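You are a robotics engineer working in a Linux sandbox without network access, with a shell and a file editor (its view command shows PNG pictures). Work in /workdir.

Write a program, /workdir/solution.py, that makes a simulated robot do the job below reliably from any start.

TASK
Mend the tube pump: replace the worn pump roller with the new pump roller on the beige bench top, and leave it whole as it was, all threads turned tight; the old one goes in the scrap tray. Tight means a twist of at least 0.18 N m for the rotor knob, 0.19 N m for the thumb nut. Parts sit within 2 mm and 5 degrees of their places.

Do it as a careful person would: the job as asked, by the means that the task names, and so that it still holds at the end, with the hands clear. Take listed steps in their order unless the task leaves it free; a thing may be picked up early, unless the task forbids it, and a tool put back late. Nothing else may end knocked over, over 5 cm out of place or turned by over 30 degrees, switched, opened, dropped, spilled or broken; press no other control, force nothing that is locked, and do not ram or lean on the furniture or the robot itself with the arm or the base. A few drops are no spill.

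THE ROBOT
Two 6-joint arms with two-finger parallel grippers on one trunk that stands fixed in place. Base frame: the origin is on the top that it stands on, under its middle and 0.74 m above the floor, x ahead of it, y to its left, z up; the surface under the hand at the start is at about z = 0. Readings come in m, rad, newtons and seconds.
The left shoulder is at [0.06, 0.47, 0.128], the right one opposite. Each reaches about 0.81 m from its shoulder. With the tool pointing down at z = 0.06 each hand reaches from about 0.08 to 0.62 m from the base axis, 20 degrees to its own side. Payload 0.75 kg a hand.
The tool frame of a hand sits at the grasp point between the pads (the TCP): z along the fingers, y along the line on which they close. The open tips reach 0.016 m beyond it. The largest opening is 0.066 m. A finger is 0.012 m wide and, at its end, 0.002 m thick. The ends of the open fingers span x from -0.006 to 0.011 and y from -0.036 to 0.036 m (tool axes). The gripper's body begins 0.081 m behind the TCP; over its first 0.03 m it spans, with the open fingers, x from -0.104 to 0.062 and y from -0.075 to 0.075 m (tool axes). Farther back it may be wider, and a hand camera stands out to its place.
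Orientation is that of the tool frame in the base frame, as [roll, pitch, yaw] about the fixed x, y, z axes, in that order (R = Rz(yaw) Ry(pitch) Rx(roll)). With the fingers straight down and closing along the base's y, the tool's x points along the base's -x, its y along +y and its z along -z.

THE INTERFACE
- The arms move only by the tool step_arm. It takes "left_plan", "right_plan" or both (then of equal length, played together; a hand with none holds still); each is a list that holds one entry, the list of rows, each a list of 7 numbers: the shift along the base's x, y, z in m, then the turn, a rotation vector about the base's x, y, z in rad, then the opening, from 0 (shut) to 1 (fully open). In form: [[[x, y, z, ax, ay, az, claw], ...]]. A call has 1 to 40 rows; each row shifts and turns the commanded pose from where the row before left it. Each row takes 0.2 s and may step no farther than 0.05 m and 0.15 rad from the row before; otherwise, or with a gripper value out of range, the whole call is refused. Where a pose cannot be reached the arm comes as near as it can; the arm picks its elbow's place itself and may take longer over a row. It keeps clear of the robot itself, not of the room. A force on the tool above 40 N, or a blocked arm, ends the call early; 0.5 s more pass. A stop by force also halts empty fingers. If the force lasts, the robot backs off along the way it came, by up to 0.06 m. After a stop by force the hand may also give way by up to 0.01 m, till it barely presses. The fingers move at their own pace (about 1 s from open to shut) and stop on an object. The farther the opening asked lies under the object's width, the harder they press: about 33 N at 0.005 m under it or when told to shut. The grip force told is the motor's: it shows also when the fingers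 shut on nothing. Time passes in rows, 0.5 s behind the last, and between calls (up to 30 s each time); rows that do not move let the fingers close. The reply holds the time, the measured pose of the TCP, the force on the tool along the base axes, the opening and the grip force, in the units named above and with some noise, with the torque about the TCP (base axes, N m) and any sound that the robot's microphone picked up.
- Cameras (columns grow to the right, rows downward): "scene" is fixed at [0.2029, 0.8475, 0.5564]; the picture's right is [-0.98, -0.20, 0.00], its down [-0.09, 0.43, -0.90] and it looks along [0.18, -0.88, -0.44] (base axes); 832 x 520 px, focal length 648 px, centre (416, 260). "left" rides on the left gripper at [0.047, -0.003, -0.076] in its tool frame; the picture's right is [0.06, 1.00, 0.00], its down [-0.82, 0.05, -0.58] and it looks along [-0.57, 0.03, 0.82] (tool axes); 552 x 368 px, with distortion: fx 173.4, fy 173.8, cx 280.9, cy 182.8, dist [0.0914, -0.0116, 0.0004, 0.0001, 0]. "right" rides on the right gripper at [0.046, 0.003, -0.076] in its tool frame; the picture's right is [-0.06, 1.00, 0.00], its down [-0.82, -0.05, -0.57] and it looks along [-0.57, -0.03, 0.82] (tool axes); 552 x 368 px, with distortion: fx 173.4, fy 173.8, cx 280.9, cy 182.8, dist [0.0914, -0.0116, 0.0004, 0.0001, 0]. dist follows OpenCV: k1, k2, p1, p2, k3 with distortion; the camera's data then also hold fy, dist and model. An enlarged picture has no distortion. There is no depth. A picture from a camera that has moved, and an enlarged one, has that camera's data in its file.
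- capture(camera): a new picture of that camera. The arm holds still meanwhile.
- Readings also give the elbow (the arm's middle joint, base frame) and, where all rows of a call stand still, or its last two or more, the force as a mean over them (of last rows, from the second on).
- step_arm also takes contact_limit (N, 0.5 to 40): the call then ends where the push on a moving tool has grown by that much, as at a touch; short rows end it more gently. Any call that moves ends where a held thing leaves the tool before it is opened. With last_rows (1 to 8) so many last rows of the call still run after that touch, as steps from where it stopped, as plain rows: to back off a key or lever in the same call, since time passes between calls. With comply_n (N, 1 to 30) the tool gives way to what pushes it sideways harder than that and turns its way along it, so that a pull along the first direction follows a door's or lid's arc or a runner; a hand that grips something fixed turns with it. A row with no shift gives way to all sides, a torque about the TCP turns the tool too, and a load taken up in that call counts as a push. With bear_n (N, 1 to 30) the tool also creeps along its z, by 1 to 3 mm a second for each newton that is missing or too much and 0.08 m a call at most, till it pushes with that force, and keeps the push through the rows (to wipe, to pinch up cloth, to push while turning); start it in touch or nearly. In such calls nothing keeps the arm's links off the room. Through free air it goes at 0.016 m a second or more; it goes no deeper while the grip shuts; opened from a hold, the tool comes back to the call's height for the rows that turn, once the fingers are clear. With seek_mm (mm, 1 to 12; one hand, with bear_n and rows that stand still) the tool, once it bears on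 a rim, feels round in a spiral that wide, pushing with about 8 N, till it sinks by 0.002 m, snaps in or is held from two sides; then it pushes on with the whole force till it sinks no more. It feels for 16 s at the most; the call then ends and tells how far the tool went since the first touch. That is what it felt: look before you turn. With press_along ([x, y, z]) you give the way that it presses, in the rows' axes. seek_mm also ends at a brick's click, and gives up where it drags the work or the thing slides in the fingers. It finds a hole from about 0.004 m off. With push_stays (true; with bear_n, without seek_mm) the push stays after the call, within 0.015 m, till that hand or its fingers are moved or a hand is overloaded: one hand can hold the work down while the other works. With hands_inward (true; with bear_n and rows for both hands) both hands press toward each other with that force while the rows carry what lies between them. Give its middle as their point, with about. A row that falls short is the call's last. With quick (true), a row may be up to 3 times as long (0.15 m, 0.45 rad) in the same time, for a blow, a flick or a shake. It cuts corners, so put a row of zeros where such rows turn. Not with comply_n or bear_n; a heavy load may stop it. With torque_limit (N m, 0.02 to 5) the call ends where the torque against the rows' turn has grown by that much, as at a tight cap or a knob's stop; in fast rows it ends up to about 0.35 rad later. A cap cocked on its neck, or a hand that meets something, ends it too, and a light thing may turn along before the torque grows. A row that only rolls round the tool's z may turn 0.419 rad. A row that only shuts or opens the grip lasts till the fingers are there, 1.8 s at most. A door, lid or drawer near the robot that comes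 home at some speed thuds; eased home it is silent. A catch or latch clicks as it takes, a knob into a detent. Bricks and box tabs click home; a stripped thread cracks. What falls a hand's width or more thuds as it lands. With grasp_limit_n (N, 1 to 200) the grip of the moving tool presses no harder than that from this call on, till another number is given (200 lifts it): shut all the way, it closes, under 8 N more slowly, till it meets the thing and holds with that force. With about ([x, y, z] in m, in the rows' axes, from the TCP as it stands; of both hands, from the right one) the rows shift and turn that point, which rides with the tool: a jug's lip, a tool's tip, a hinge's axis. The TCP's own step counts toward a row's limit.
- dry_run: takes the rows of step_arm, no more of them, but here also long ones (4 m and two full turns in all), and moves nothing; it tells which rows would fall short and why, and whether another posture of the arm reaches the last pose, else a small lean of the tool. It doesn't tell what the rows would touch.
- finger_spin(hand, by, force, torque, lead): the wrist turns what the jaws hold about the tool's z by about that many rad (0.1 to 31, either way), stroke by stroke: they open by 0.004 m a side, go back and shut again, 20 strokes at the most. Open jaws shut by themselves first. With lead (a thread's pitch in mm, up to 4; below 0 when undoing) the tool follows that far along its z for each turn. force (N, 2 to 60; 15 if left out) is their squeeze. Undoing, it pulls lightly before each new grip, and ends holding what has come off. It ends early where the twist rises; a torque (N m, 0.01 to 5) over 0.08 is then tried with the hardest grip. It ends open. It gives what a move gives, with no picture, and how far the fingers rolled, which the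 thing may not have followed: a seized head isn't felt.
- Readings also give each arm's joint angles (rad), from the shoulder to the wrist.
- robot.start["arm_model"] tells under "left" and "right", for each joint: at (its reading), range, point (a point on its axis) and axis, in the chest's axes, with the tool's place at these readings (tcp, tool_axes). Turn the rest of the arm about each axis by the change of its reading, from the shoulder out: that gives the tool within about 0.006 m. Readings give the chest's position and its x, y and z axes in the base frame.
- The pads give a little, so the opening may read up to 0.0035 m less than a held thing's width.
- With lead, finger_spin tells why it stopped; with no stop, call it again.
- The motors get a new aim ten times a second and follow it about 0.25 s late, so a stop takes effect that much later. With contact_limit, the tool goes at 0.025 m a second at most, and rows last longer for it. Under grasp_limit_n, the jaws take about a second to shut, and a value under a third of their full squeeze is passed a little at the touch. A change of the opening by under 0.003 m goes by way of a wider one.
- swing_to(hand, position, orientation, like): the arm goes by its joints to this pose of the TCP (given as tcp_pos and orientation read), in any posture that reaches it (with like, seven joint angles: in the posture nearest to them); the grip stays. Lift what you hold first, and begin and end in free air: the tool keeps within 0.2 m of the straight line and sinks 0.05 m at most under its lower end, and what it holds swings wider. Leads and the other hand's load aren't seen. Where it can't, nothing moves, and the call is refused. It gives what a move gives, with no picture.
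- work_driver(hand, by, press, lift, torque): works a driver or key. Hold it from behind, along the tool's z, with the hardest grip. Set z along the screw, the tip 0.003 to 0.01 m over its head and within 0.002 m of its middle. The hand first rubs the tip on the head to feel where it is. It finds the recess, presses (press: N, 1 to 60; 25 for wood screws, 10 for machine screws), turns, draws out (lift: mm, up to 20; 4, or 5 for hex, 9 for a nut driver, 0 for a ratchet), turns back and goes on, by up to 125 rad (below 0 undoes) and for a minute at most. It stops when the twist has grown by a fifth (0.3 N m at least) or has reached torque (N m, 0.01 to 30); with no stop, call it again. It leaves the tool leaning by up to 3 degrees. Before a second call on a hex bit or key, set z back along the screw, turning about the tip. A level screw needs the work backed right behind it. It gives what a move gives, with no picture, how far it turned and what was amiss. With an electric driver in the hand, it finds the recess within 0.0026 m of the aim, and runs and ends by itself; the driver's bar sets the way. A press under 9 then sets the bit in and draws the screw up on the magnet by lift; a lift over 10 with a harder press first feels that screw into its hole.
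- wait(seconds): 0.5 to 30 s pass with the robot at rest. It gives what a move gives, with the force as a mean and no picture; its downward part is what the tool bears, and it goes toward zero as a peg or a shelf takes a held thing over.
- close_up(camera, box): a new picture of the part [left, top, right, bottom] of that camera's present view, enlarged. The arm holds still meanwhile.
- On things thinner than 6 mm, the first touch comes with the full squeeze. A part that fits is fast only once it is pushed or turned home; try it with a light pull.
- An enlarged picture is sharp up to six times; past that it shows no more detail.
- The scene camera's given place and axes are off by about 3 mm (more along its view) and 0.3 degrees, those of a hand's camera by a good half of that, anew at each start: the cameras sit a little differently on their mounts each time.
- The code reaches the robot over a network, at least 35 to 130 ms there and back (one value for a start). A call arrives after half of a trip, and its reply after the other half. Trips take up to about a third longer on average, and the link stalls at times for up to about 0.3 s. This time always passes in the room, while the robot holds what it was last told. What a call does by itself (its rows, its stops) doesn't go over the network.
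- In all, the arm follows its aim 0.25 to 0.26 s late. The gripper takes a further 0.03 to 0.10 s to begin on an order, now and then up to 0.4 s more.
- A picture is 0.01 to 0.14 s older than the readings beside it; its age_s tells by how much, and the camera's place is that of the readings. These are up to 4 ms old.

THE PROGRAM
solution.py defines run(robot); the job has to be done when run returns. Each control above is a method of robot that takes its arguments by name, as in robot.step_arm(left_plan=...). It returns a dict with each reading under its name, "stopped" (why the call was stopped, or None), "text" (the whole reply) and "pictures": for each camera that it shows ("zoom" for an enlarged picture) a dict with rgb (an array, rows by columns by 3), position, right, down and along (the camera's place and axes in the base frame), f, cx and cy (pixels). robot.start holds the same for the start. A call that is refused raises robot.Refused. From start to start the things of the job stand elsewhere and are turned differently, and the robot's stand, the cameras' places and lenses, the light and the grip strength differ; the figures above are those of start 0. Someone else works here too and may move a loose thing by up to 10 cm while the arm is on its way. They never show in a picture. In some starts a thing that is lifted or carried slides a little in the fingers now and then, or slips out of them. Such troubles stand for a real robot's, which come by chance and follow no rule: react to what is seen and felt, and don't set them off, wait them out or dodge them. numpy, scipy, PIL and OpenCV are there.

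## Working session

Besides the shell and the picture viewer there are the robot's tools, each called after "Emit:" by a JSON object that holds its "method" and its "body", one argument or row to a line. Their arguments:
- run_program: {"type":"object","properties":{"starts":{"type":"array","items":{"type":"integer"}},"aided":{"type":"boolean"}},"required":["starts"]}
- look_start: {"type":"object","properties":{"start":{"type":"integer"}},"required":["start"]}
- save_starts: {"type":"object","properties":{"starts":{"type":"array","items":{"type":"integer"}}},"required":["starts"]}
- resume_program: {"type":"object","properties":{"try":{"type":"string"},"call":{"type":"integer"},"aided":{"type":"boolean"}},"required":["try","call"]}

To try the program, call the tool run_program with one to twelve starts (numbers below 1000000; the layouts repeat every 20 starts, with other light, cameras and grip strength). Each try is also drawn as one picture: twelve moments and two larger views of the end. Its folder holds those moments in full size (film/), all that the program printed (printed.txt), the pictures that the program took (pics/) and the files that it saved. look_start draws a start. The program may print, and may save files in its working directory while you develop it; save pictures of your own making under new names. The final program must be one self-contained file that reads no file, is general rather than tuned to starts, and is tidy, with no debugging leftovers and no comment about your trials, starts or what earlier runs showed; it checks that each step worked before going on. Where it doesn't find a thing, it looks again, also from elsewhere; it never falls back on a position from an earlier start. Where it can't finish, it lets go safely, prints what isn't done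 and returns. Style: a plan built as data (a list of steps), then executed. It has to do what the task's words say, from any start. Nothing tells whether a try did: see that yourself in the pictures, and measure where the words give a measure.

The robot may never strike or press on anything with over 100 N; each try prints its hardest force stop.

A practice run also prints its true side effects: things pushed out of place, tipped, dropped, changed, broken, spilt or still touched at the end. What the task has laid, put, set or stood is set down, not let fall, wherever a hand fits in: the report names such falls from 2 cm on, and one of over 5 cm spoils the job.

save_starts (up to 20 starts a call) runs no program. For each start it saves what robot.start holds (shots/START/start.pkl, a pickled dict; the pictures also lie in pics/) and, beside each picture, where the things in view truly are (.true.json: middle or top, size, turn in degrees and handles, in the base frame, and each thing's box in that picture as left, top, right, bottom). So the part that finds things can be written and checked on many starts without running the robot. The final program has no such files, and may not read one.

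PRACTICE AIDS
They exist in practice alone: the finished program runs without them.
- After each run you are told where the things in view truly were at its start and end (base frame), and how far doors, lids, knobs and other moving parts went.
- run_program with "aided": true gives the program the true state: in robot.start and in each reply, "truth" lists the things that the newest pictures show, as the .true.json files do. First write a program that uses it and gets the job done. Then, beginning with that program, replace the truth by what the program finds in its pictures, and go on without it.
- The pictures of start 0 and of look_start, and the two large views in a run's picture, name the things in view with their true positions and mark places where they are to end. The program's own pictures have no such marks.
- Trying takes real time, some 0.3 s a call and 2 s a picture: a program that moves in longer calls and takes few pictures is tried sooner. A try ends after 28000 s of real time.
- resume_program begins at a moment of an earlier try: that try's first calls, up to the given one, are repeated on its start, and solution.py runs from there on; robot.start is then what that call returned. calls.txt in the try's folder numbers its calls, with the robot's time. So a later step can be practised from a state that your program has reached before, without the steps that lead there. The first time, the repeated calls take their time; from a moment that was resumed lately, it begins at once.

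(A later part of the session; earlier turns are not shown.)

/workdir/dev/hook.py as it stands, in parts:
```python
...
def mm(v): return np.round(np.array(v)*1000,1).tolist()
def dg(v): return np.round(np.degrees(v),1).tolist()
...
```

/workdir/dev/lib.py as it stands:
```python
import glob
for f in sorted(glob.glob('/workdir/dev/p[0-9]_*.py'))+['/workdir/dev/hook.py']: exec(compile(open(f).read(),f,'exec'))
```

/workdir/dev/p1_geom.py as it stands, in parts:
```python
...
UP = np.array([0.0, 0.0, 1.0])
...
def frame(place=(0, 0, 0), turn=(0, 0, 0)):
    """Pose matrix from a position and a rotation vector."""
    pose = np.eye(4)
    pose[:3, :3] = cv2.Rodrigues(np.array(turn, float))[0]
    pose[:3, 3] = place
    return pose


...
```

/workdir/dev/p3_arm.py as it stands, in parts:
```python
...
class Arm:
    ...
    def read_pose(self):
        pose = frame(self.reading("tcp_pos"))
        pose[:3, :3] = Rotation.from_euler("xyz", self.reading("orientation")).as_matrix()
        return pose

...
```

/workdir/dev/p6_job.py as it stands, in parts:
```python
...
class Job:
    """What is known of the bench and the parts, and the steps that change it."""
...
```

```bash
cd /workdir; cat runs/018_start13/trace.txt
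```

```text
right start 0.56 [321.1, 1.7, 186.5] z-axis [0.1, 0.5] cmd [0.3, -0.2] [1.065, 0.752, 0.55, 0.003, 1.833, 0.564] [-0.1, 1.3, 0.9]
right wait 0.56 [321.2, 1.6, 186.1] z-axis [0.1, 0.4] cmd [0.3, -0.2] [1.065, 0.752, 0.55, 0.002, 1.833, 0.564] [1.2, -0.3, 0.9]
right wait 0.56 [321.2, 1.6, 185.9] z-axis [0.1, 0.4] cmd [0.3, -0.2] [1.065, 0.752, 0.55, 0.002, 1.833, 0.564] [0.1, 0.1, 0.0]
right to 2.84 [323.7, -0.9, 183.3] z-axis [0.6, -1.9] cmd [0.3, -0.2] [1.068, 0.798, 0.475, -0.026, 1.894, 2.84] [-2.6, -4.3, -1.9]
right step 2.29 [324.6, 0.7, 171.7] z-axis [0.3, -2.3] cmd [0.3, -0.2] [1.068, 0.801, 0.51, -0.026, 1.864, 2.286] [-0.8, 0.3, -0.8]
right step 1.71 [323.6, 2.5, 168.8] z-axis [0.1, -1.9] cmd [0.3, -0.2] [1.068, 0.794, 0.531, -0.017, 1.845, 1.709] [3.1, 5.5, 0.8]
right step 1.14 [322.9, 2.7, 170.1] z-axis [-0.4, -1.5] cmd [0.3, -0.2] [1.065, 0.789, 0.536, -0.005, 1.841, 1.141] [0.8, 0.9, -1.0]
right step 0.57 [322.1, 1.4, 177.1] z-axis [-0.6, -0.8] cmd [0.3, -0.2] [1.063, 0.777, 0.536, 0.003, 1.847, 0.569] [-1.3, -1.7, -0.8]
right step 0.00 [322.2, 0.7, 175.3] z-axis [-1.3, -0.7] cmd [0.3, -0.2] [1.058, 0.777, 0.541, 0.014, 1.847, 0.0] [1.0, 1.9, -0.6]
right step -0.57 [322.4, -0.3, 184.0] z-axis [-1.1, -0.7] cmd [0.3, -0.2] [1.058, 0.787, 0.494, 0.01, 1.881, -0.571] [-2.7, -4.3, -2.2]
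right step -1.14 [322.5, -0.5, 183.6] z-axis [-1.4, -1.2] cmd [0.3, -0.2] [1.058, 0.808, 0.456, 0.01, 1.909, -1.141] [-1.5, -3.4, -1.0]
right step -1.71 [324.1, -0.7, 183.4] z-axis [-1.0, -1.7] cmd [0.3, -0.2] [1.058, 0.827, 0.417, 0.0, 1.93, -1.709] [0.3, -1.2, -0.1]
right step -2.28 [323.4, -0.3, 182.1] z-axis [-0.7, -2.0] cmd [0.3, -0.2] [1.063, 0.827, 0.424, -0.009, 1.927, -2.279] [-2.0, -3.4, -1.6]
right step -2.85 [324.2, 0.6, 176.2] z-axis [-0.2, -2.7] cmd [0.3, -0.2] [1.066, 0.831, 0.436, -0.021, 1.916, -2.847] [0.6, 1.9, 0.7]
right step -2.29 [321.9, 2.0, 179.4] z-axis [-0.9, -2.6] cmd [0.3, -0.2] [1.066, 0.859, 0.374, -0.009, 1.957, -2.286] [1.6, 2.9, 0.2]
right step -1.72 [322.1, 2.3, 171.4] z-axis [-1.4, -3.0] cmd [0.3, -0.2] [1.065, 0.86, 0.398, -0.003, 1.941, -1.716] [3.1, 4.1, 0.4]
right step -1.15 [322.9, 1.8, 169.2] z-axis [-1.9, -2.4] cmd [0.3, -0.2] [1.059, 0.84, 0.443, 0.009, 1.911, -1.15] [3.1, 5.4, 1.7]
right step -0.58 [322.5, 2.1, 169.7] z-axis [-2.1, -2.1] cmd [0.3, -0.2] [1.059, 0.833, 0.457, 0.014, 1.901, -0.583] [0.9, 3.1, 0.5]
right step -0.01 [322.2, 2.1, 170.4] z-axis [-1.6, -1.3] cmd [0.3, -0.2] [1.059, 0.796, 0.524, 0.014, 1.855, -0.012] [2.9, 5.7, 2.0]
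right step 0.56 [323.1, 1.8, 169.2] z-axis [-1.1, -1.1] cmd [0.3, -0.2] [1.059, 0.784, 0.552, 0.007, 1.834, 0.562] [2.8, 5.6, 0.4]
right step 1.13 [324.8, 0.9, 175.8] z-axis [-0.2, -0.9] cmd [0.3, -0.2] [1.059, 0.778, 0.539, -0.003, 1.841, 1.127] [1.4, 1.8, 0.1]
right step 1.70 [325.3, 1.0, 175.7] z-axis [0.2, -1.1] cmd [0.3, -0.2] [1.063, 0.778, 0.538, -0.012, 1.84, 1.7] [1.6, 2.9, 1.8]
right step 2.27 [323.9, -0.0, 183.4] z-axis [0.9, -1.2] cmd [0.3, -0.2] [1.068, 0.777, 0.515, -0.024, 1.861, 2.272] [-1.5, -3.0, -0.2]
right step 2.84 [323.7, -0.5, 183.1] z-axis [0.5, -1.8] cmd [0.3, -0.2] [1.068, 0.796, 0.478, -0.024, 1.888, 2.838] [-1.9, -4.3, -0.6]
right full -2.85 [324.2, 0.5, 175.8] z-axis [-0.2, -2.9] cmd [0.3, -0.2] [1.066, 0.838, 0.426, -0.023, 1.923, -2.852] [-0.9, -1.0, -1.0]
right full 2.84 [323.2, -0.1, 183.4] z-axis [0.8, -1.8] cmd [0.3, -0.2] [1.07, 0.794, 0.482, -0.026, 1.887, 2.843] [-0.7, -2.2, 0.0]
right full -2.85 [324.9, 1.2, 173.2] z-axis [-0.4, -3.0] cmd [0.3, -0.2] [1.066, 0.852, 0.41, -0.019, 1.93, -2.848] [2.0, 3.6, -0.2]
right full 2.85 [324.0, -0.8, 182.6] z-axis [0.5, -1.8] cmd [0.3, -0.2] [1.066, 0.791, 0.49, -0.024, 1.881, 2.847] [-1.6, -3.2, -1.2]
right dz-4 2.85 [324.2, 0.0, 171.6] z-axis [0.1, -2.5] cmd [0.3, -0.2] [1.068, 0.798, 0.517, -0.024, 1.864, 2.847] [1.6, 2.8, 3.2]
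right dz-4 2.85 [324.3, 0.1, 171.6] z-axis [0.2, -2.4] cmd [0.3, -0.2] [1.068, 0.796, 0.52, -0.024, 1.861, 2.847] [0.7, 1.0, 6.9]
right dz-4 2.85 [324.3, 0.0, 171.5] z-axis [0.3, -2.1] cmd [0.3, -0.2] [1.068, 0.784, 0.543, -0.024, 1.843, 2.847] [0.2, 1.2, 8.4]
right dz-4 2.85 [324.2, -0.1, 171.5] z-axis [0.7, -1.5] cmd [0.3, -0.2] [1.068, 0.761, 0.586, -0.024, 1.812, 2.847] [0.9, 1.9, 9.4]
right dz4 2.85 [324.1, -0.1, 171.6] z-axis [0.7, -1.5] cmd [0.3, -0.2] [1.068, 0.759, 0.588, -0.024, 1.81, 2.847] [1.0, 1.5, 6.7]
right dz4 2.85 [323.1, -1.8, 175.6] z-axis [0.5, -1.8] cmd [0.3, -0.2] [1.068, 0.763, 0.567, -0.024, 1.833, 2.85] [-2.6, -4.4, -1.7]
right dz4 2.85 [323.7, -0.4, 179.0] z-axis [0.5, -1.8] cmd [0.3, -0.2] [1.068, 0.782, 0.52, -0.024, 1.862, 2.85] [-2.7, -4.1, -1.7]
right dz4 2.85 [323.9, -0.2, 182.8] z-axis [0.5, -1.8] cmd [0.3, -0.2] [1.068, 0.801, 0.471, -0.024, 1.892, 2.85] [-2.2, -4.9, -1.7]
right dz4 2.85 [323.7, -0.7, 187.4] z-axis [0.5, -1.8] cmd [0.3, -0.2] [1.068, 0.81, 0.438, -0.024, 1.916, 2.848] [-1.7, -3.4, -0.9]
Traceback (most recent call last):
  File "solution.py", line 1389, in dev_run
    try: body(robot)
         ~~~~^^^^^^^
  File "solution.py", line 1395, in body
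    job.make_way_for(arm); arm.claw=.55
    ~~~~~~~~~~~~~~~~^^^^^
  File "solution.py", line 999, in make_way_for
    other.travel(at_height(other.pose, LOOKOUT), other.home)
    ~~~~~~~~~~~~^^^^^^^^^^^^^^^^^^^^^^^^^^^^^^^^^^^^^^^^^^^^
  File "solution.py", line 485, in travel
    raise Trouble(f"the {self.side} arm cannot reach {goal[:3, 3].round(3)}")
<run_path>.Trouble: the right arm cannot reach [ 0.324 -0.001  0.32 ]
```

```bash
cd /workdir; cat > tmp/d8.py <<'E'
exec(open('/workdir/dev/lib.py').read())
class Rb: pass
rb=Rb(); rb.start=pickle.load(open('shots/13/start.pkl','rb')); job=Job(rb)
for a in job.arms:
    print(a.side,'axis6',a.axes[5],'toolz',a.rest_pose[:3,2],'read z',a.read_pose[:3,2],'off',mm(np.cross(a.rest_pose[:3,3]-a.pivots[5],a.axes[5])),a.limits.round(2).tolist())
L=pickle.load(open('runs/018_start13/log.pkl','rb'))
print([rb.start[k] for k in('right_tcp_pos','right_orientation','left_tcp_pos','left_orientation')])
for n,name,k,r in L[:4]+L[-1:]: print(n,list(k),[r.get(x) for x in('right_tcp_pos','right_orientation','left_tcp_pos','left_orientation')])
print(L[1][3]['text'])
# coning fit from the long runs: measured z minus tracked axis, against roll angle
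for st in(1,3,11):
  L=pickle.load(open(f'runs/017_start{st}/log.pkl','rb'))
  for s in('left','right'):
    ax=-UP.copy(); out=[]
    for n,name,k,r in L:
        if name=='step_arm' and s+'_plan' in k:
            z=Rotation.from_euler('xyz',r[s+'_orientation']).as_matrix()[:,2]
            if r['stopped'] or 'out of reach' in r['text']: break
            for row in k[s+'_plan'][0]: ax=frame(turn=row[3:6])[:3,:3]@ax
            R=Rotation.from_euler('xyz',r[s+'_orientation']).as_matrix(); q=r[s+'_joint angles'][6]
            d=(R.T@ax)[:2]; out.append((q,*d))
    o=np.array(out); c,sn=np.cos(o[:,0]),np.sin(o[:,0]); best=None
    for w in(1,-1):
        A=np.vstack([np.c_[np.ones(len(o)),0*c,c,w*sn],np.c_[0*c,np.ones(len(o)),-w*sn,c]]); b=np.r_[o[:,1],o[:,2]]
        x,res,*_=np.linalg.lstsq(A,b,rcond=None)
        if best is None or res[0]<best[0]: best=(res[0],x)
    print(st,s,len(o),'tool-fixed',dg(best[1][:2]),'arm-fixed',dg(best[1][2:]),'rms',dg(np.sqrt(best[0]/len(b))))
E
python3 tmp/d8.py
```

```text
right axis6 [-0.0012 -0.0015 -1.    ] toolz [-0.0004 -0.0015 -1.    ] read z [ 0.     -0.0016 -1.    ] off [-0.0, 0.1, -0.0] [[-3.05, 3.05], [-1.82, 1.22], [0.03, 3.11], [-3.05, 3.05], [-1.83, 2.2], [-3.05, 3.05]]
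left axis6 [ 0.0097 -0.011   0.9999] toolz [-0.0089  0.011  -0.9999] read z [-0.009   0.0106 -0.9999] off [-0.0, -0.0, 0.0] [[-3.05, 3.05], [-1.82, 1.22], [0.03, 3.11], [-3.05, 3.05], [-1.83, 2.2], [-3.05, 3.05]]
[[0.2866, -0.0403, 0.2895], [-3.14, 0.0, -3.138], [0.2815, 0.2145, 0.3113], [3.131, -0.009, 3.138]]
1 ['left_plan'] [[0.2869, -0.0403, 0.291], [3.138, 0.004, -3.138], [0.1522, 0.3513, 0.3245], [-3.131, 0.012, 3.14]]
2 ['right_plan'] [[0.3154, -0.0029, 0.2213], [3.1, 0.058, -2.642], [0.1517, 0.3518, 0.3244], [-3.133, 0.009, 3.14]]
3 ['right_plan'] [[0.3211, 0.0017, 0.1865], [3.135, 0.005, -2.641], [0.1516, 0.3519, 0.3242], [-3.134, 0.009, 3.14]]
4 ['right_plan'] [[0.3212, 0.0016, 0.1861], [3.136, 0.005, -2.641], [0.1516, 0.352, 0.3241], [-3.134, 0.009, 3.14]]
39 ['right_plan'] [[0.3237, -0.0007, 0.1874], [3.126, 0.028, 1.351], [0.1506, 0.3534, 0.3233], [-3.136, 0.005, 3.14]]
t: 3.6
left_tcp_pos: [0.1517, 0.3518, 0.3244]
left_orientation: [-3.133, 0.009, 3.14]
left_ft_force: [0.8, -1.3, 1.7]
left_torque: [-0.05, -0.05, -0.02]
left_finger_gap: 0.0661
left_grasp_force: 0.0
left_joint angles: [0.913, -0.63, 0.0, 1.794, -0.002, 1.965, 0.911]
left_elbow: [-0.0193, 0.5724, 0.4072]
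right_tcp_pos: [0.3154, -0.0029, 0.2213]
right_orientation: [3.1, 0.058, -2.642]
right_ft_force: [-1.6, -1.7, -1.1]
right_torque: [-0.08, 0.02, -0.04]
right_finger_gap: 0.0359
right_grasp_force: 0.1
right_joint angles: [1.068, 0.675, 0.0, 0.572, 0.005, 1.826, 0.569]
right_elbow: [0.1728, -0.2642, 0.324]
right joints allow a turn about the tool's z of: [2.443, -3.491]
chest position: [0.0, 0.0, 0.128]
chest axes: [[1.0, 0.0, 0.0], [0.0, 1.0, 0.0], [0.0, 0.0, 1.0]]
1 left 237 tool-fixed [0.4, 0.2] arm-fixed [-1.4, 0.0] rms 0.5
1 right 301 tool-fixed [0.4, -0.2] arm-fixed [-1.5, -0.1] rms 0.6
3 left 453 tool-fixed [0.1, 0.2] arm-fixed [-1.1, 0.0] rms 0.4
3 right 184 tool-fixed [0.6, -0.4] arm-fixed [-1.4, -0.2] rms 0.5
11 left 334 tool-fixed [0.4, 0.2] arm-fixed [-1.0, 0.1] rms 0.4
11 right 179 tool-fixed [0.4, -0.4] arm-fixed [-1.4, -0.1] rms 0.5
```

```bash
cd /workdir; ls dev runs; wc -l dev/p*.py
```

```text
dev:
base0.py
build.sh
hook.py
k0.py
lib.py
m1.py
m2.py
m3.py
m4.py
m5.py
m6.py
m7.py
p1_geom.py
p2_vision.py
p3_arm.py
p4_bench.py
p5_parts.py
p6_job.py
v0.py
x1.py
x2.py
x3.py
x4.py

runs:
002_start4
003_start11
004_start13
005_start17
005_start6
005_start7
006_start13
007_start13
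008_start13
009_start11
009_start13
010_start13
011_start13
012_start13
013_start0
013_start11
013_start14
013_start3
013_start5
013_start6
014_start0
014_start11
014_start25
014_start3
014_start36
014_start5
014_start6
015_start13
015_start5
015_start6
016_start13
016_start5
016_start6
017_start0
017_start1
017_start11
017_start13
017_start3
017_start5
018_start13
   89 dev/p1_geom.py
  235 dev/p2_vision.py
  277 dev/p3_arm.py
   69 dev/p4_bench.py
   90 dev/p5_parts.py
  535 dev/p6_job.py
 1295 total
```

```bash
cd /workdir; cat dev/p1_geom.py dev/p2_vision.py
```

```text
import copy
from dataclasses import dataclass, replace

import cv2
import numpy as np
from scipy.optimize import least_squares
from scipy.spatial.transform import Rotation

inv, norm = np.linalg.inv, np.linalg.norm
UP = np.array([0.0, 0.0, 1.0])


class Trouble(Exception):
    """A step did not work."""


# ---------------------------------------------------------------- geometry

def frame(place=(0, 0, 0), turn=(0, 0, 0)):
    """Pose matrix from a position and a rotation vector."""
    pose = np.eye(4)
    pose[:3, :3] = cv2.Rodrigues(np.array(turn, float))[0]
    pose[:3, 3] = place
    return pose


def upright(x, y, z=0.0, yaw=0.0):
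    return frame((x, y, z), (0, 0, yaw))


def shifted(pose, shift):
    return frame(shift) @ pose


def at_height(pose, z):
    return shifted(pose, UP * (z - pose[2, 3]))


def apply(pose, points):
    return np.asarray(points, float) @ pose[:3, :3].T + pose[:3, 3]


def between(start, goal):
    """Shift and rotation vector, along the base axes, that lead from one pose to another."""
    turn = Rotation.from_matrix(goal[:3, :3] @ start[:3, :3].T).as_rotvec()
    return goal[:3, 3] - start[:3, 3], turn


def heading(pose):
    return np.arctan2(pose[1, 0], pose[0, 0])


def tilt(pose):
    return np.arccos(np.clip(pose[2, 2], -1, 1))


def wrapped(angle, period=2 * np.pi):
    return (angle + period / 2) % period - period / 2


def pointing_down(place, yaw=0.0, lean=0.0):
    """Tool pose with the camera facing along `yaw`; `lean` tips the wrist to the camera's side."""
    return frame(place, (0, 0, yaw)) @ frame(turn=(0, -lean, 0)) @ np.diag([-1.0, 1, -1, 1])


def facing(tool):
    """The yaw along which a tool's camera faces."""
    return np.arctan2(-tool[0, 1], tool[1, 1])


def block(low, high, rounding=0.0):
    """Corner points of a box with rounded edges."""
    ways = np.array([(i, j, 3 - i - j) for i in range(4) for j in range(4 - i)], float)
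    ways /= norm(ways, axis=1, keepdims=True)
    middle, half = np.add(low, high) / 2, np.subtract(high, low) / 2
    signs = [(x, y, z) for x in (-1, 1) for y in (-1, 1) for z in (-1, 1)]
    return np.vstack([middle + np.array(s) * (half - rounding + rounding * ways) for s in signs])


def ring(radius, z, x=0.0, y=0.0, count=48):
    angle = np.arange(count) * 2 * np.pi / count
    return np.c_[x + radius * np.cos(angle), y + radius * np.sin(angle), np.full(count, z)]


def drum(radius, foot, top, bevel=0.0, x=0.0, y=0.0):
    """Corner points of an upright cylinder with bevelled rims."""
    rims = ((radius - bevel, foot), (radius, foot + bevel), (radius, top - bevel), (radius - bevel, top))
    return np.vstack([ring(r, z, x, y) for r, z in rims])


# ---------------------------------------------------------------- fitting outlines to pictures

BENCH_COLOUR = np.array([190.0, 178.0, 148.0])
FINGER_TIP = np.array([(0.01325, 0.0235, -0.02), (0.00835, 0.0016, 0.016), (0.00835, -0.0001, 0.016),
                       (-0.00167, -0.0001, 0.016), (-0.01115, 0.0025, -0.01)])
FINGER_BACK = np.array([(-0.024, 0.006, -0.045), (-0.024, 0.045, -0.045), (0.015, 0.045, -0.035)])


def tealness(rgb):
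    return (rgb[..., 1] + rgb[..., 2] - 2 * rgb[..., 0]) / (rgb.sum(-1) + 30)


def redness(rgb):
    return (rgb[..., 0] - rgb[..., 1]) / (rgb.sum(-1) + 30)


def blueness(rgb):
    return rgb[..., 2] / (rgb.sum(-1) + 1)


def off_beige(rgb):
    """How far a colour's hue lies from the bench's."""
    return norm(rgb / (rgb.sum(-1, keepdims=True) + 1) - BENCH_COLOUR / BENCH_COLOUR.sum(), axis=-1)


def is_beige(rgb):
    return (off_beige(rgb) < 0.022) & (rgb.sum(-1) > 0.45 * BENCH_COLOUR.sum())


def is_red(rgb):
    return (redness(rgb) > 0.17) & (rgb[..., 1] < 1.25 * rgb[..., 2])


def is_black(rgb):
    return (rgb.max(-1) < np.where(blueness(rgb) > 0.29, 105, 60)) & (abs(tealness(rgb)) < 0.15)


def is_orange(rgb):
    return (redness(rgb) > 0.13) & (rgb[..., 1] > 1.25 * rgb[..., 2]) & (rgb[..., 0] > 120)


def is_brown(rgb):
    return (redness(rgb) > 0.055) & (rgb[..., 1] > 1.15 * rgb[..., 2]) & (rgb[..., 0] < 160)


def is_tinted(rgb):
    return (tealness(rgb) > -0.068) & (tealness(rgb) < 0.2) & (rgb.max(-1) > 80) & (rgb.max(-1) < 215)


def is_white(rgb):
    return (blueness(rgb) > 0.308) & (abs(tealness(rgb)) < 0.06) & (rgb.min(-1) > 130)


def sample(image, pixels):
    grid = np.asarray(pixels, np.float32).reshape(len(pixels), -1, 2)
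    found = cv2.remap(image, grid, None, cv2.INTER_LINEAR, borderMode=cv2.BORDER_REPLICATE)
    return found.reshape(pixels.shape[:-1] + image.shape[2:])


class View:
    """An undistorted picture with the pose of its camera."""

    def __init__(self, picture, camera, gains):
        self.rgb = (picture["rgb"] * gains).astype(np.float32)
        self.height, self.width = self.rgb.shape[:2]
        self.focal = picture["f"]
        self.centre = np.array([picture["cx"], picture["cy"]]) - 0.5
        self.camera = camera
        self.hidden = np.zeros((self.height, self.width), np.uint8)

    def project(self, points):
        local = apply(inv(self.camera), points)
        return local[..., :2] / np.maximum(local[..., 2:], 0.005) * self.focal + self.centre

    def on_level(self, pixels, z):
        """Where the rays through these pixels meet the level z."""
        flat = (np.asarray(pixels, float) - self.centre) / self.focal
        rays = np.concatenate([flat, np.ones_like(flat[..., :1])], -1) @ self.camera[:3, :3].T
        return self.camera[:3, 3] + rays * (z - self.camera[2, 3]) / np.minimum(rays[..., 2:], -1e-3)

    def shows(self, pixels, margin=3):
        u, v = pixels[..., 0], pixels[..., 1]
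        inside = (u > margin) & (u < self.width - 1 - margin) & (v > margin) & (v < self.height - 1 - margin)
        rows, columns = np.clip(v, 0, self.height - 1).astype(int), np.clip(u, 0, self.width - 1).astype(int)
        return inside & (self.hidden[rows, columns] == 0)

    def cover(self, points, grow=0):
        """Mask of the pixels that a convex body takes up."""
        mask = np.zeros_like(self.hidden)
        hull = cv2.convexHull(np.clip(self.project(points), -5000, 5000).round().astype(np.int32))
        cv2.fillConvexPoly(mask, hull, 1)
        if grow:
            cv2.polylines(mask, [hull], True, int(grow > 0), 2 * abs(grow))
        return mask

    def hide(self, points, grow=4):
        self.hidden |= self.cover(points, grow)

    def outline(self, points, spacing=4.0):
        """Points along the silhouette of a convex body, with their outward normals in the picture."""
        pixels = self.project(points)
        first = cv2.convexHull(pixels.astype(np.float32), returnPoints=False)[:, 0]
        second = np.roll(first, -1)
        sides = pixels[second] - pixels[first]
        lengths = norm(sides, axis=1) + 1e-9
        marks = np.r_[0, np.cumsum(lengths)]
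        along = np.arange(0, min(marks[-1], 20000) - 1e-6, spacing)
        side = np.searchsorted(marks, along, side="right") - 1
        share = ((along - marks[side]) / lengths[side])[:, None]
        normals = np.c_[sides[side, 1], -sides[side, 0]] / lengths[side, None]
        return points[first[side]] * (1 - share) + points[second[side]] * share, normals


# Edge rules: from the colours just inside and just outside of an edge, how well it suits a body.

def teal_on_white(inner, outer):
    suits = (tealness(inner) > 0.12) & (tealness(outer) < tealness(inner) - 0.05)
    return (outer[..., 0] - inner[..., 0]) * suits


def white_on_teal(inner, outer):
    return teal_on_white(outer, inner)


def dark(inner, outer):
    return (outer.max(-1) - inner.max(-1)) * (inner.max(-1) < 125)


def orange(inner, outer):
    return 400 * (redness(inner) - redness(outer)) * (redness(inner) > 0.09)


def tinted(inner, outer):
    return 1200 * (np.minimum(blueness(inner), 0.34) - np.minimum(blueness(outer), 0.34))


def white(inner, outer):
    return 0.5 * (inner[..., 2] - outer[..., 2]) + 0.6 * tinted(inner, outer)


def find_edges(view, pixels, normals, rule, reach):
    """Offset along each normal to the best edge within reach, and that edge's strength."""
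    steps = np.arange(-reach - 4, reach + 4.1, 0.5)
    line = pixels[:, None] + normals[:, None] * steps[None, :, None]
    across = normals[:, None, ::-1] * (-1, 1)
    colours = sum(sample(view.rgb, line + k * across) for k in (-1, 0, 1)) / 3
    wide = rule(colours[:, :-8], colours[:, 8:])
    steps = steps[4:-4]
    sharp = norm(colours[:, 6:-2] - colours[:, 2:-6], axis=-1)
    score = np.sqrt(np.maximum(wide, 0) * sharp) * (1 - 0.4 * (steps / (reach + 2)) ** 2)
    best, row = np.argmax(score[:, 4:-4], axis=1) + 4, np.arange(len(pixels))
    near = best[:, None] + np.arange(-2, 3)
    peak = near[row, np.argmax(sharp[row[:, None], near], axis=1)]
    before, at, after = (sharp[row, peak + k] for k in (-2, 0, 2))
    fine = np.clip(0.5 * (before - after) / np.minimum(before - 2 * at + after, -1e-6), -0.6, 0.6)
    return steps[peak] + fine, wide[row, best]


def silhouette(bodies, joined=False, holes=()):
    """Edge source for convex bodies, each with its rule; joined bodies have no edges between them.

    A hole is given by its two rims, and shows where the one is seen through the other.
    """
    def source(view, pose):
        placed = [apply(pose, points) for points, _ in bodies]
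        covers = [view.cover(points, 2) for points in placed] if joined else []
        for index, (points, (_, rule)) in enumerate(zip(placed, bodies)):
            rim, normals = view.outline(points)
            pixels = view.project(rim)
            keep = view.shows(pixels)
            for cover in covers[:index] + covers[index + 1:]:
                keep &= sample(cover, pixels) == 0
            yield rim[keep], normals[keep], rule
        for rims in holes:
            for near, far in (rims, rims[::-1]):
                rim, normals = view.outline(apply(pose, near), 3)
                pixels = view.project(rim)
                keep = view.shows(pixels) & (sample(view.cover(apply(pose, far)), pixels) > 0)
                yield rim[keep], -normals[keep], bodies[0][1]
    return source


def finger_edges(gap):
    """Edge source for the two fingertips, in the tool's frame."""
    def source(view, pose):
        for side in (-1, 1):
            corners = apply(pose, (FINGER_TIP + (0, gap / 2, 0)) * (1, side, 1))
            pixels = view.project(corners)
            for first, low, high in ((0, 0.5, 0.9), (2, 0.15, 0.85), (3, 0.1, 0.6)):
                way = pixels[first + 1] - pixels[first]
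                normal = side * np.array([-way[1], way[0]]) / norm(way)
                share = np.linspace(low, high, 16)[:, None]
                yield corners[first] + share * (corners[first + 1] - corners[first]), np.tile(normal, (16, 1)), dark
    return source


class Fit:
    """A body's pose, refined until its edges lie on those in the pictures.

    `freedom` holds how far the pose may be off along and about its own axes. `share` is the part
    of the visible outline that was found in place, `count` the number of those edge points.
    """

    def __init__(self, views, source, pose, freedom, reaches=(8, 5, 3, 2), strength=14):
        freedom = np.maximum(freedom, 1e-7)
        self.pose, self.share, self.count = pose, 0.0, 0
        change = np.zeros(6)
        for reach in reaches:
            slopes, offsets, total = [np.zeros((0, 6))], [np.zeros(0)], 0
            for view in views:
                for points, normals, rule in source(view, self.pose):
                    if len(points):
                        offset, found = find_edges(view, view.project(points), normals, rule, reach)
                        slopes.append(self._slopes(view, points, normals)[found > strength])
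                        offsets.append(offset[found > strength])
                        total += len(points)
            slopes, offsets, step = np.vstack(slopes), np.concatenate(offsets), np.zeros(6)
            for width in np.linspace(reach, 0.3 + reach / 8, 6):
                weights = 1 / (1 + ((offsets - slopes @ step) / width) ** 2) ** 2
                stiffness = slopes.T @ (slopes * weights[:, None]) + np.diag(freedom ** -2.0)
                step = np.linalg.solve(stiffness, slopes.T @ (weights * offsets) - change / freedom ** 2)
            change += step
            self.pose = self.pose @ frame(step[:3], step[3:])
            self.count = int(np.sum(abs(offsets - slopes @ step) < 1.2))
            self.share = self.count / max(total, 1)

    def _slopes(self, view, points, normals):
        """How far each edge point moves along its normal as the pose changes."""
        local = apply(inv(view.camera), points)
        flat = local[:, :2] / local[:, 2:]
        pull = np.c_[normals, -np.sum(normals * flat, axis=1)] * view.focal / local[:, 2:]
        pull = pull @ view.camera[:3, :3].T @ self.pose[:3, :3]
        return np.c_[pull, np.cross(apply(inv(self.pose), points), pull)]
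```

```bash
cd /workdir; cat dev/p3_arm.py
```

```text
# ---------------------------------------------------------------- the arms

JOINTS = [0, 1, 3, 4, 5, 6]
WIDEST = 0.066
WRIST = 0.2
REACH = 0.598


def camera_of(picture):
    pose = frame(picture["position"])
    pose[:3, :3] = Rotation.from_matrix(np.array([picture[k] for k in ("right", "down", "along")]).T).as_matrix()
    return pose


class Arm:
    """One arm with its camera. Poses are true ones: the readings, corrected by what the camera saw."""

    def __init__(self, robot, readings, side):
        self.robot, self.readings, self.side = robot, readings, side
        model, chest = robot.start["arm_model"][side], np.array(robot.start["chest position"])
        self.rest, self.limits = np.array(model["at"])[JOINTS], np.array(model["range"])[JOINTS]
        self.axes = np.array(model["axis"])[JOINTS]
        self.axes /= norm(self.axes, axis=1, keepdims=True)
        self.pivots = np.array(model["point"])[JOINTS] + chest
        self.rest_pose = frame(np.array(model["tcp"]) + chest)
        self.rest_pose[:3, :3] = Rotation.from_matrix(np.array(model["tool_axes"]).T).as_matrix()
        self.shoulder = self.pivots[1]
        self.lens = {k: v for k, v in robot.start["pictures"][side].items() if k != "rgb"}
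        self.size = robot.start["pictures"][side]["rgb"].shape[1::-1]
        self.given_mount = inv(self.read_pose) @ camera_of(self.lens)
        self.mount = self.given_mount
        self.offsets = np.zeros(6)
        self.gains = np.ones(3)
        self.claw = 1.0
        self.roll_axis = -UP
        self.winding = np.sign(self.axes[5] @ self.rest_pose[:3, 2])
        self.sign = np.sign(self.shoulder[1])
        self.home = pointing_down((0.15, self.sign * 0.35, 0.32))

    # -- readings and kinematics

    def reading(self, name):
        return np.array(self.readings[f"{self.side}_{name}"])

    @property
    def joints(self):
        return self.reading("joint angles")[JOINTS]

    @property
    def wound(self):
        """The angle of the last joint, counted the way that drives a thread in."""
        return self.winding * self.joints[5]

    @property
    def gap(self):
        return float(self.reading("finger_gap"))

    @property
    def force(self):
        return self.reading("ft_force")

    @property
    def twist(self):
        """The torque with which the hand drives a thread in."""
        return -float(self.reading("torque") @ self.read_pose[:3, 2])

    @property
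    def read_pose(self):
        pose = frame(self.reading("tcp_pos"))
        pose[:3, :3] = Rotation.from_euler("xyz", self.reading("orientation")).as_matrix()
        return pose

    @property
    def pose(self):
        return self.correction(self.joints, self.offsets) @ self.read_pose

    def correction(self, joints, offsets):
        return self.forward(joints + offsets)[0] @ inv(self.forward(joints)[0])

    def forward(self, joints):
        """Tool pose and Jacobian at these joint angles."""
        carried, axes, pivots = np.eye(4), [], []
        for axis, pivot, angle in zip(self.axes, self.pivots, joints - self.rest):
            axes.append(carried[:3, :3] @ axis)
            pivots.append(apply(carried, pivot))
            turn = frame(turn=axis * angle)
            turn[:3, 3] = pivot - turn[:3, :3] @ pivot
            carried = carried @ turn
        pose = carried @ self.rest_pose
        return pose, np.c_[np.cross(axes, pose[:3, 3] - np.array(pivots)), axes].T

    def solve(self, pose, near=None):
        """Joint readings at which the tool truly has this pose, or None."""
        joints = self.rest.copy() if near is None else near + self.offsets
        for _ in range(40 if self.stretch(pose) < REACH + 0.004 else 0):
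            now, jacobian = self.forward(joints)
            error = np.concatenate(between(now, pose))
            if norm(error) < 2e-5:
                joints = wrapped(joints - self.offsets)
                inside = np.all((joints > self.limits[:, 0] + 0.08) & (joints < self.limits[:, 1] - 0.08))
                return joints if inside else None
            step = jacobian.T @ np.linalg.solve(jacobian @ jacobian.T + 1e-5 * np.eye(6), error)
            joints += step / max(1, abs(step).max() / 0.5)
        return None

    def stretch(self, pose):
        return norm(apply(pose, (0, 0, -WRIST)) - self.shoulder)

    def within_reach(self, pose, point=(0, 0, 0)):
        """The pose, leant about `point` of the tool toward the shoulder as far as the arm's length asks for."""
        pivot = frame(apply(pose, point))
        for _ in range(150):
            if self.stretch(pose) < REACH:
                break
            hinge = np.cross(self.shoulder - pose[:3, 3], pose[:3, 2])
            pose = pivot @ frame(turn=0.005 * hinge / norm(hinge)) @ inv(pivot) @ pose
        return pose

    # -- moving

    def call(self, control, **arguments):
        reply = getattr(self.robot, control)(**arguments)
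        self.readings.update({k: v for k, v in reply.items() if k.startswith(("left_", "right_"))})
        return reply

    def rows(self, shift, turn=(0, 0, 0), pace=0.045):
        count = int(max(1, np.ceil(norm(shift) / pace), np.ceil(norm(turn) / 0.145)))
        return [[*(np.r_[shift, turn] / count).tolist(), self.claw]] * count

    def play(self, rows, **options):
        """Run rows and keep track of the commanded roll axis. False if they were cut short."""
        for first in range(0, len(rows), 40):
            reply = self.call("step_arm", **{f"{self.side}_plan": [rows[first:first + 40]]}, **options)
            if reply["stopped"] or "out of reach" in reply["text"]:
                self.roll_axis = self.read_pose[:3, 2]
                if reply["stopped"] and "torque" not in reply["stopped"]:
                    raise Trouble(f"the {self.side} arm stopped: {reply['stopped']}")
                return False
            for row in rows[first:first + 40]:
                self.roll_axis = frame(turn=row[3:6])[:3, :3] @ self.roll_axis
        return True

    def roll(self, angle, pace=0.41, rise=0.0, **options):
        """Turn the last joint alone; a positive angle drives a thread in."""
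        count = int(max(1, np.ceil(abs(angle) / pace)))
        return self.play([[0, 0, rise / count, *(self.roll_axis * angle / count).tolist(), self.claw]] * count, **options)

    def roll_to(self, wound, **options):
        return self.roll(wound - self.wound, **options)

    def nudge(self, shift, turn=(0, 0, 0), pace=0.02, **options):
        return self.play(self.rows(shift, turn, pace), **options)

    def travel(self, *goals, pace=0.03):
        """Along straight lines through these poses, rolling the way that the wrist allows."""
        route = [self.joints]
        for goal in goals:
            start, end = route[-1], self.solve(self.within_reach(goal))
            if end is None:
                raise Trouble(f"the {self.side} arm cannot reach {goal[:3, 3].round(3)}")
            origin = self.forward(start + self.offsets)[0]
            shift, turn = between(origin, goal)
            count = int(max(norm(shift) / pace, norm(turn) / 0.135, abs(end - start)[5] / 0.2)) + 1
            for share in np.arange(1, count + 1) / count:
                guess = start + share * (end - start)
                pose = self.forward(guess + self.offsets)[0]
                pose[:3, 3] = origin[:3, 3] + share * shift
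                joints = self.solve(self.within_reach(pose), guess)
                route.append(guess if joints is None else joints)
        poses = [self.forward(joints)[0] for joints in route]
        return self.play([row for pair in zip(poses, poses[1:]) for row in self.rows(*between(*pair))])

    def correction_step(self, pose, point):
        """Shift and turn that bring `point` of the tool to where it is at this pose.

        The last two millimetres sideways are made by tipping the wrist, whose steps are finer than the arm's.
        """
        now, pose = self.pose, self.within_reach(pose, point)
        miss, turn = apply(pose, point) - apply(now, point), between(now, pose)[1]
        if norm(turn[:2]) > 0.02 or norm(miss[:2]) > 0.002:
            return between(now, pose)
        lever = apply(now, point) - apply(now, (0, 0, -WRIST))
        tip = np.cross(lever, miss * (1, 1, 0)) / (lever @ lever) * (norm(miss[:2]) > 0.00025)
        return UP * (miss - np.cross(tip, lever))[2] + np.cross(tip, now[:3, 2] * WRIST), tip + UP * turn[2]

    def settle(self, pose, point=(0, 0, 0), slack=0.0006, slack_z=0.0015, slack_yaw=0.05, tries=6):
        """Correct the command until `point` of the tool is where it is at this pose, unless something is in the way."""
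        pose, owed = self.within_reach(pose, point), np.zeros(3)
        for attempt in range(tries + 1):
            now = self.pose
            miss, turn = apply(pose, point) - apply(now, point), between(now, pose)[1]
            if norm(miss[:2]) < slack and abs(miss[2]) < slack_z and norm(turn[:2]) < 0.025 and abs(turn[2]) < slack_yaw:
                return True
            if norm(owed) > 0.006 and norm(self.force) > 10:
                self.nudge(-owed)
                return False
            if attempt < tries:
                shift, turn = self.correction_step(pose, point)
                self.nudge(shift, turn)
                owed += shift - between(now, self.pose)[0]
        return norm(miss) < 3 * max(slack, slack_z)

    def set_gap(self, gap, **options):
        self.claw = float(np.clip(gap / WIDEST, 0, 1))
        return self.nudge((0, 0, 0), **options)

    # -- looking

    def raw_pixels(self, points):
        local = apply(inv(self.pose @ self.mount), points)
        flat = np.clip(local[:, :2] / np.maximum(local[:, 2:], 0.01), -1.6, 1.6)
        square = np.sum(flat ** 2, axis=1, keepdims=True)
        k1, k2 = self.lens.get("dist", (0, 0))[:2]
        return flat * (1 + k1 * square + k2 * square ** 2) * self.lens["f"] + (self.lens["cx"], self.lens["cy"])

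    def shoot(self, points=None, margin=12):
        """A picture enlarged to just hold these points, or of the whole view, with the readings that go with it."""
        size = np.array(self.size)
        low, high = np.zeros(2), size
        if points is not None:
            pixels = np.clip(self.raw_pixels(points), 0, size)
            span = size * np.clip(np.max((np.ptp(pixels, axis=0) + 2 * margin) / size), 1 / 5, 1)
            low = np.clip((pixels.min(0) + pixels.max(0) - span) / 2, 0, size - span)
            high = low + span
        reply = self.call("close_up", camera=self.side, box=[int(round(v)) for v in (*low, *high)])
        return reply["pictures"]["zoom"], self.joints, self.gap

    def develop(self, shot):
        """The view that a shot gives with the present calibration."""
        picture, joints, gap = shot
        read_pose = camera_of(picture) @ inv(self.given_mount)
        tool = self.correction(joints, self.offsets) @ read_pose
        view = View(picture, tool @ self.mount, self.gains)
        view.tool, view.read_pose, view.joints = tool, read_pose, joints
        for side in (-1, 1):
            view.hide(apply(tool, (np.vstack([FINGER_TIP, FINGER_BACK]) + (0, gap / 2, 0)) * (1, side, 1)))
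        return view

    def look(self, points=None, margin=12):
        return self.develop(self.shoot(points, margin))

    def calibrate_colours(self, shots):
        """The colour balance, from the beige of the bench."""
        pixels = np.vstack([picture["rgb"][:150:3, ::3].reshape(-1, 3) for picture, _, _ in shots]).astype(float)
        pixels = pixels[pixels.sum(1) > 200]
        for width in (0.035, 0.02):
            self.gains = BENCH_COLOUR / np.median(pixels[off_beige(pixels * self.gains) < width], axis=0)

    def calibrate_mount(self):
        """The camera's place on the hand, from the fingertips in its picture."""
        view = self.look(apply(self.pose, [(0.016, -0.045, 0.016), (-0.012, 0.045, 0)]))
        fit = Fit([view], finger_edges(self.gap), view.tool, [0.004] * 3 + [0] * 3, (30, 20, 10, 5, 3), 40)
        if fit.share > 0.6:
            self.mount = inv(fit.pose) @ view.camera
        return fit.share > 0.6


def calibrate_joints(sightings, pump):
    """The arms' joint offsets and the pump's place from sightings (arm, view, pump in the camera's frame)."""
    arms = list({arm: None for arm, _, _ in sightings})
    usual = np.radians([1, 1, 1, 3, 3, 3])

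    def misfit(values):
        errors = [values[3:] / np.tile(usual, len(arms))]
        for arm, view, seen in sightings:
            offsets = values[3:].reshape(-1, 6)[arms.index(arm)]
            camera = arm.correction(view.joints, offsets) @ view.read_pose @ arm.mount
            shift, turn = between(camera, upright(values[0], values[1], 0, values[2]) @ inv(seen))
            errors += [shift / 0.001, turn / 0.004]
        return np.concatenate(errors)

    values = least_squares(misfit, np.r_[pump[:2, 3], heading(pump), np.zeros(6 * len(arms))], loss="soft_l1").x
    for arm, offsets in zip(arms, values[3:].reshape(-1, 6)):
        arm.offsets = offsets
    return upright(values[0], values[1], 0, values[2])
```

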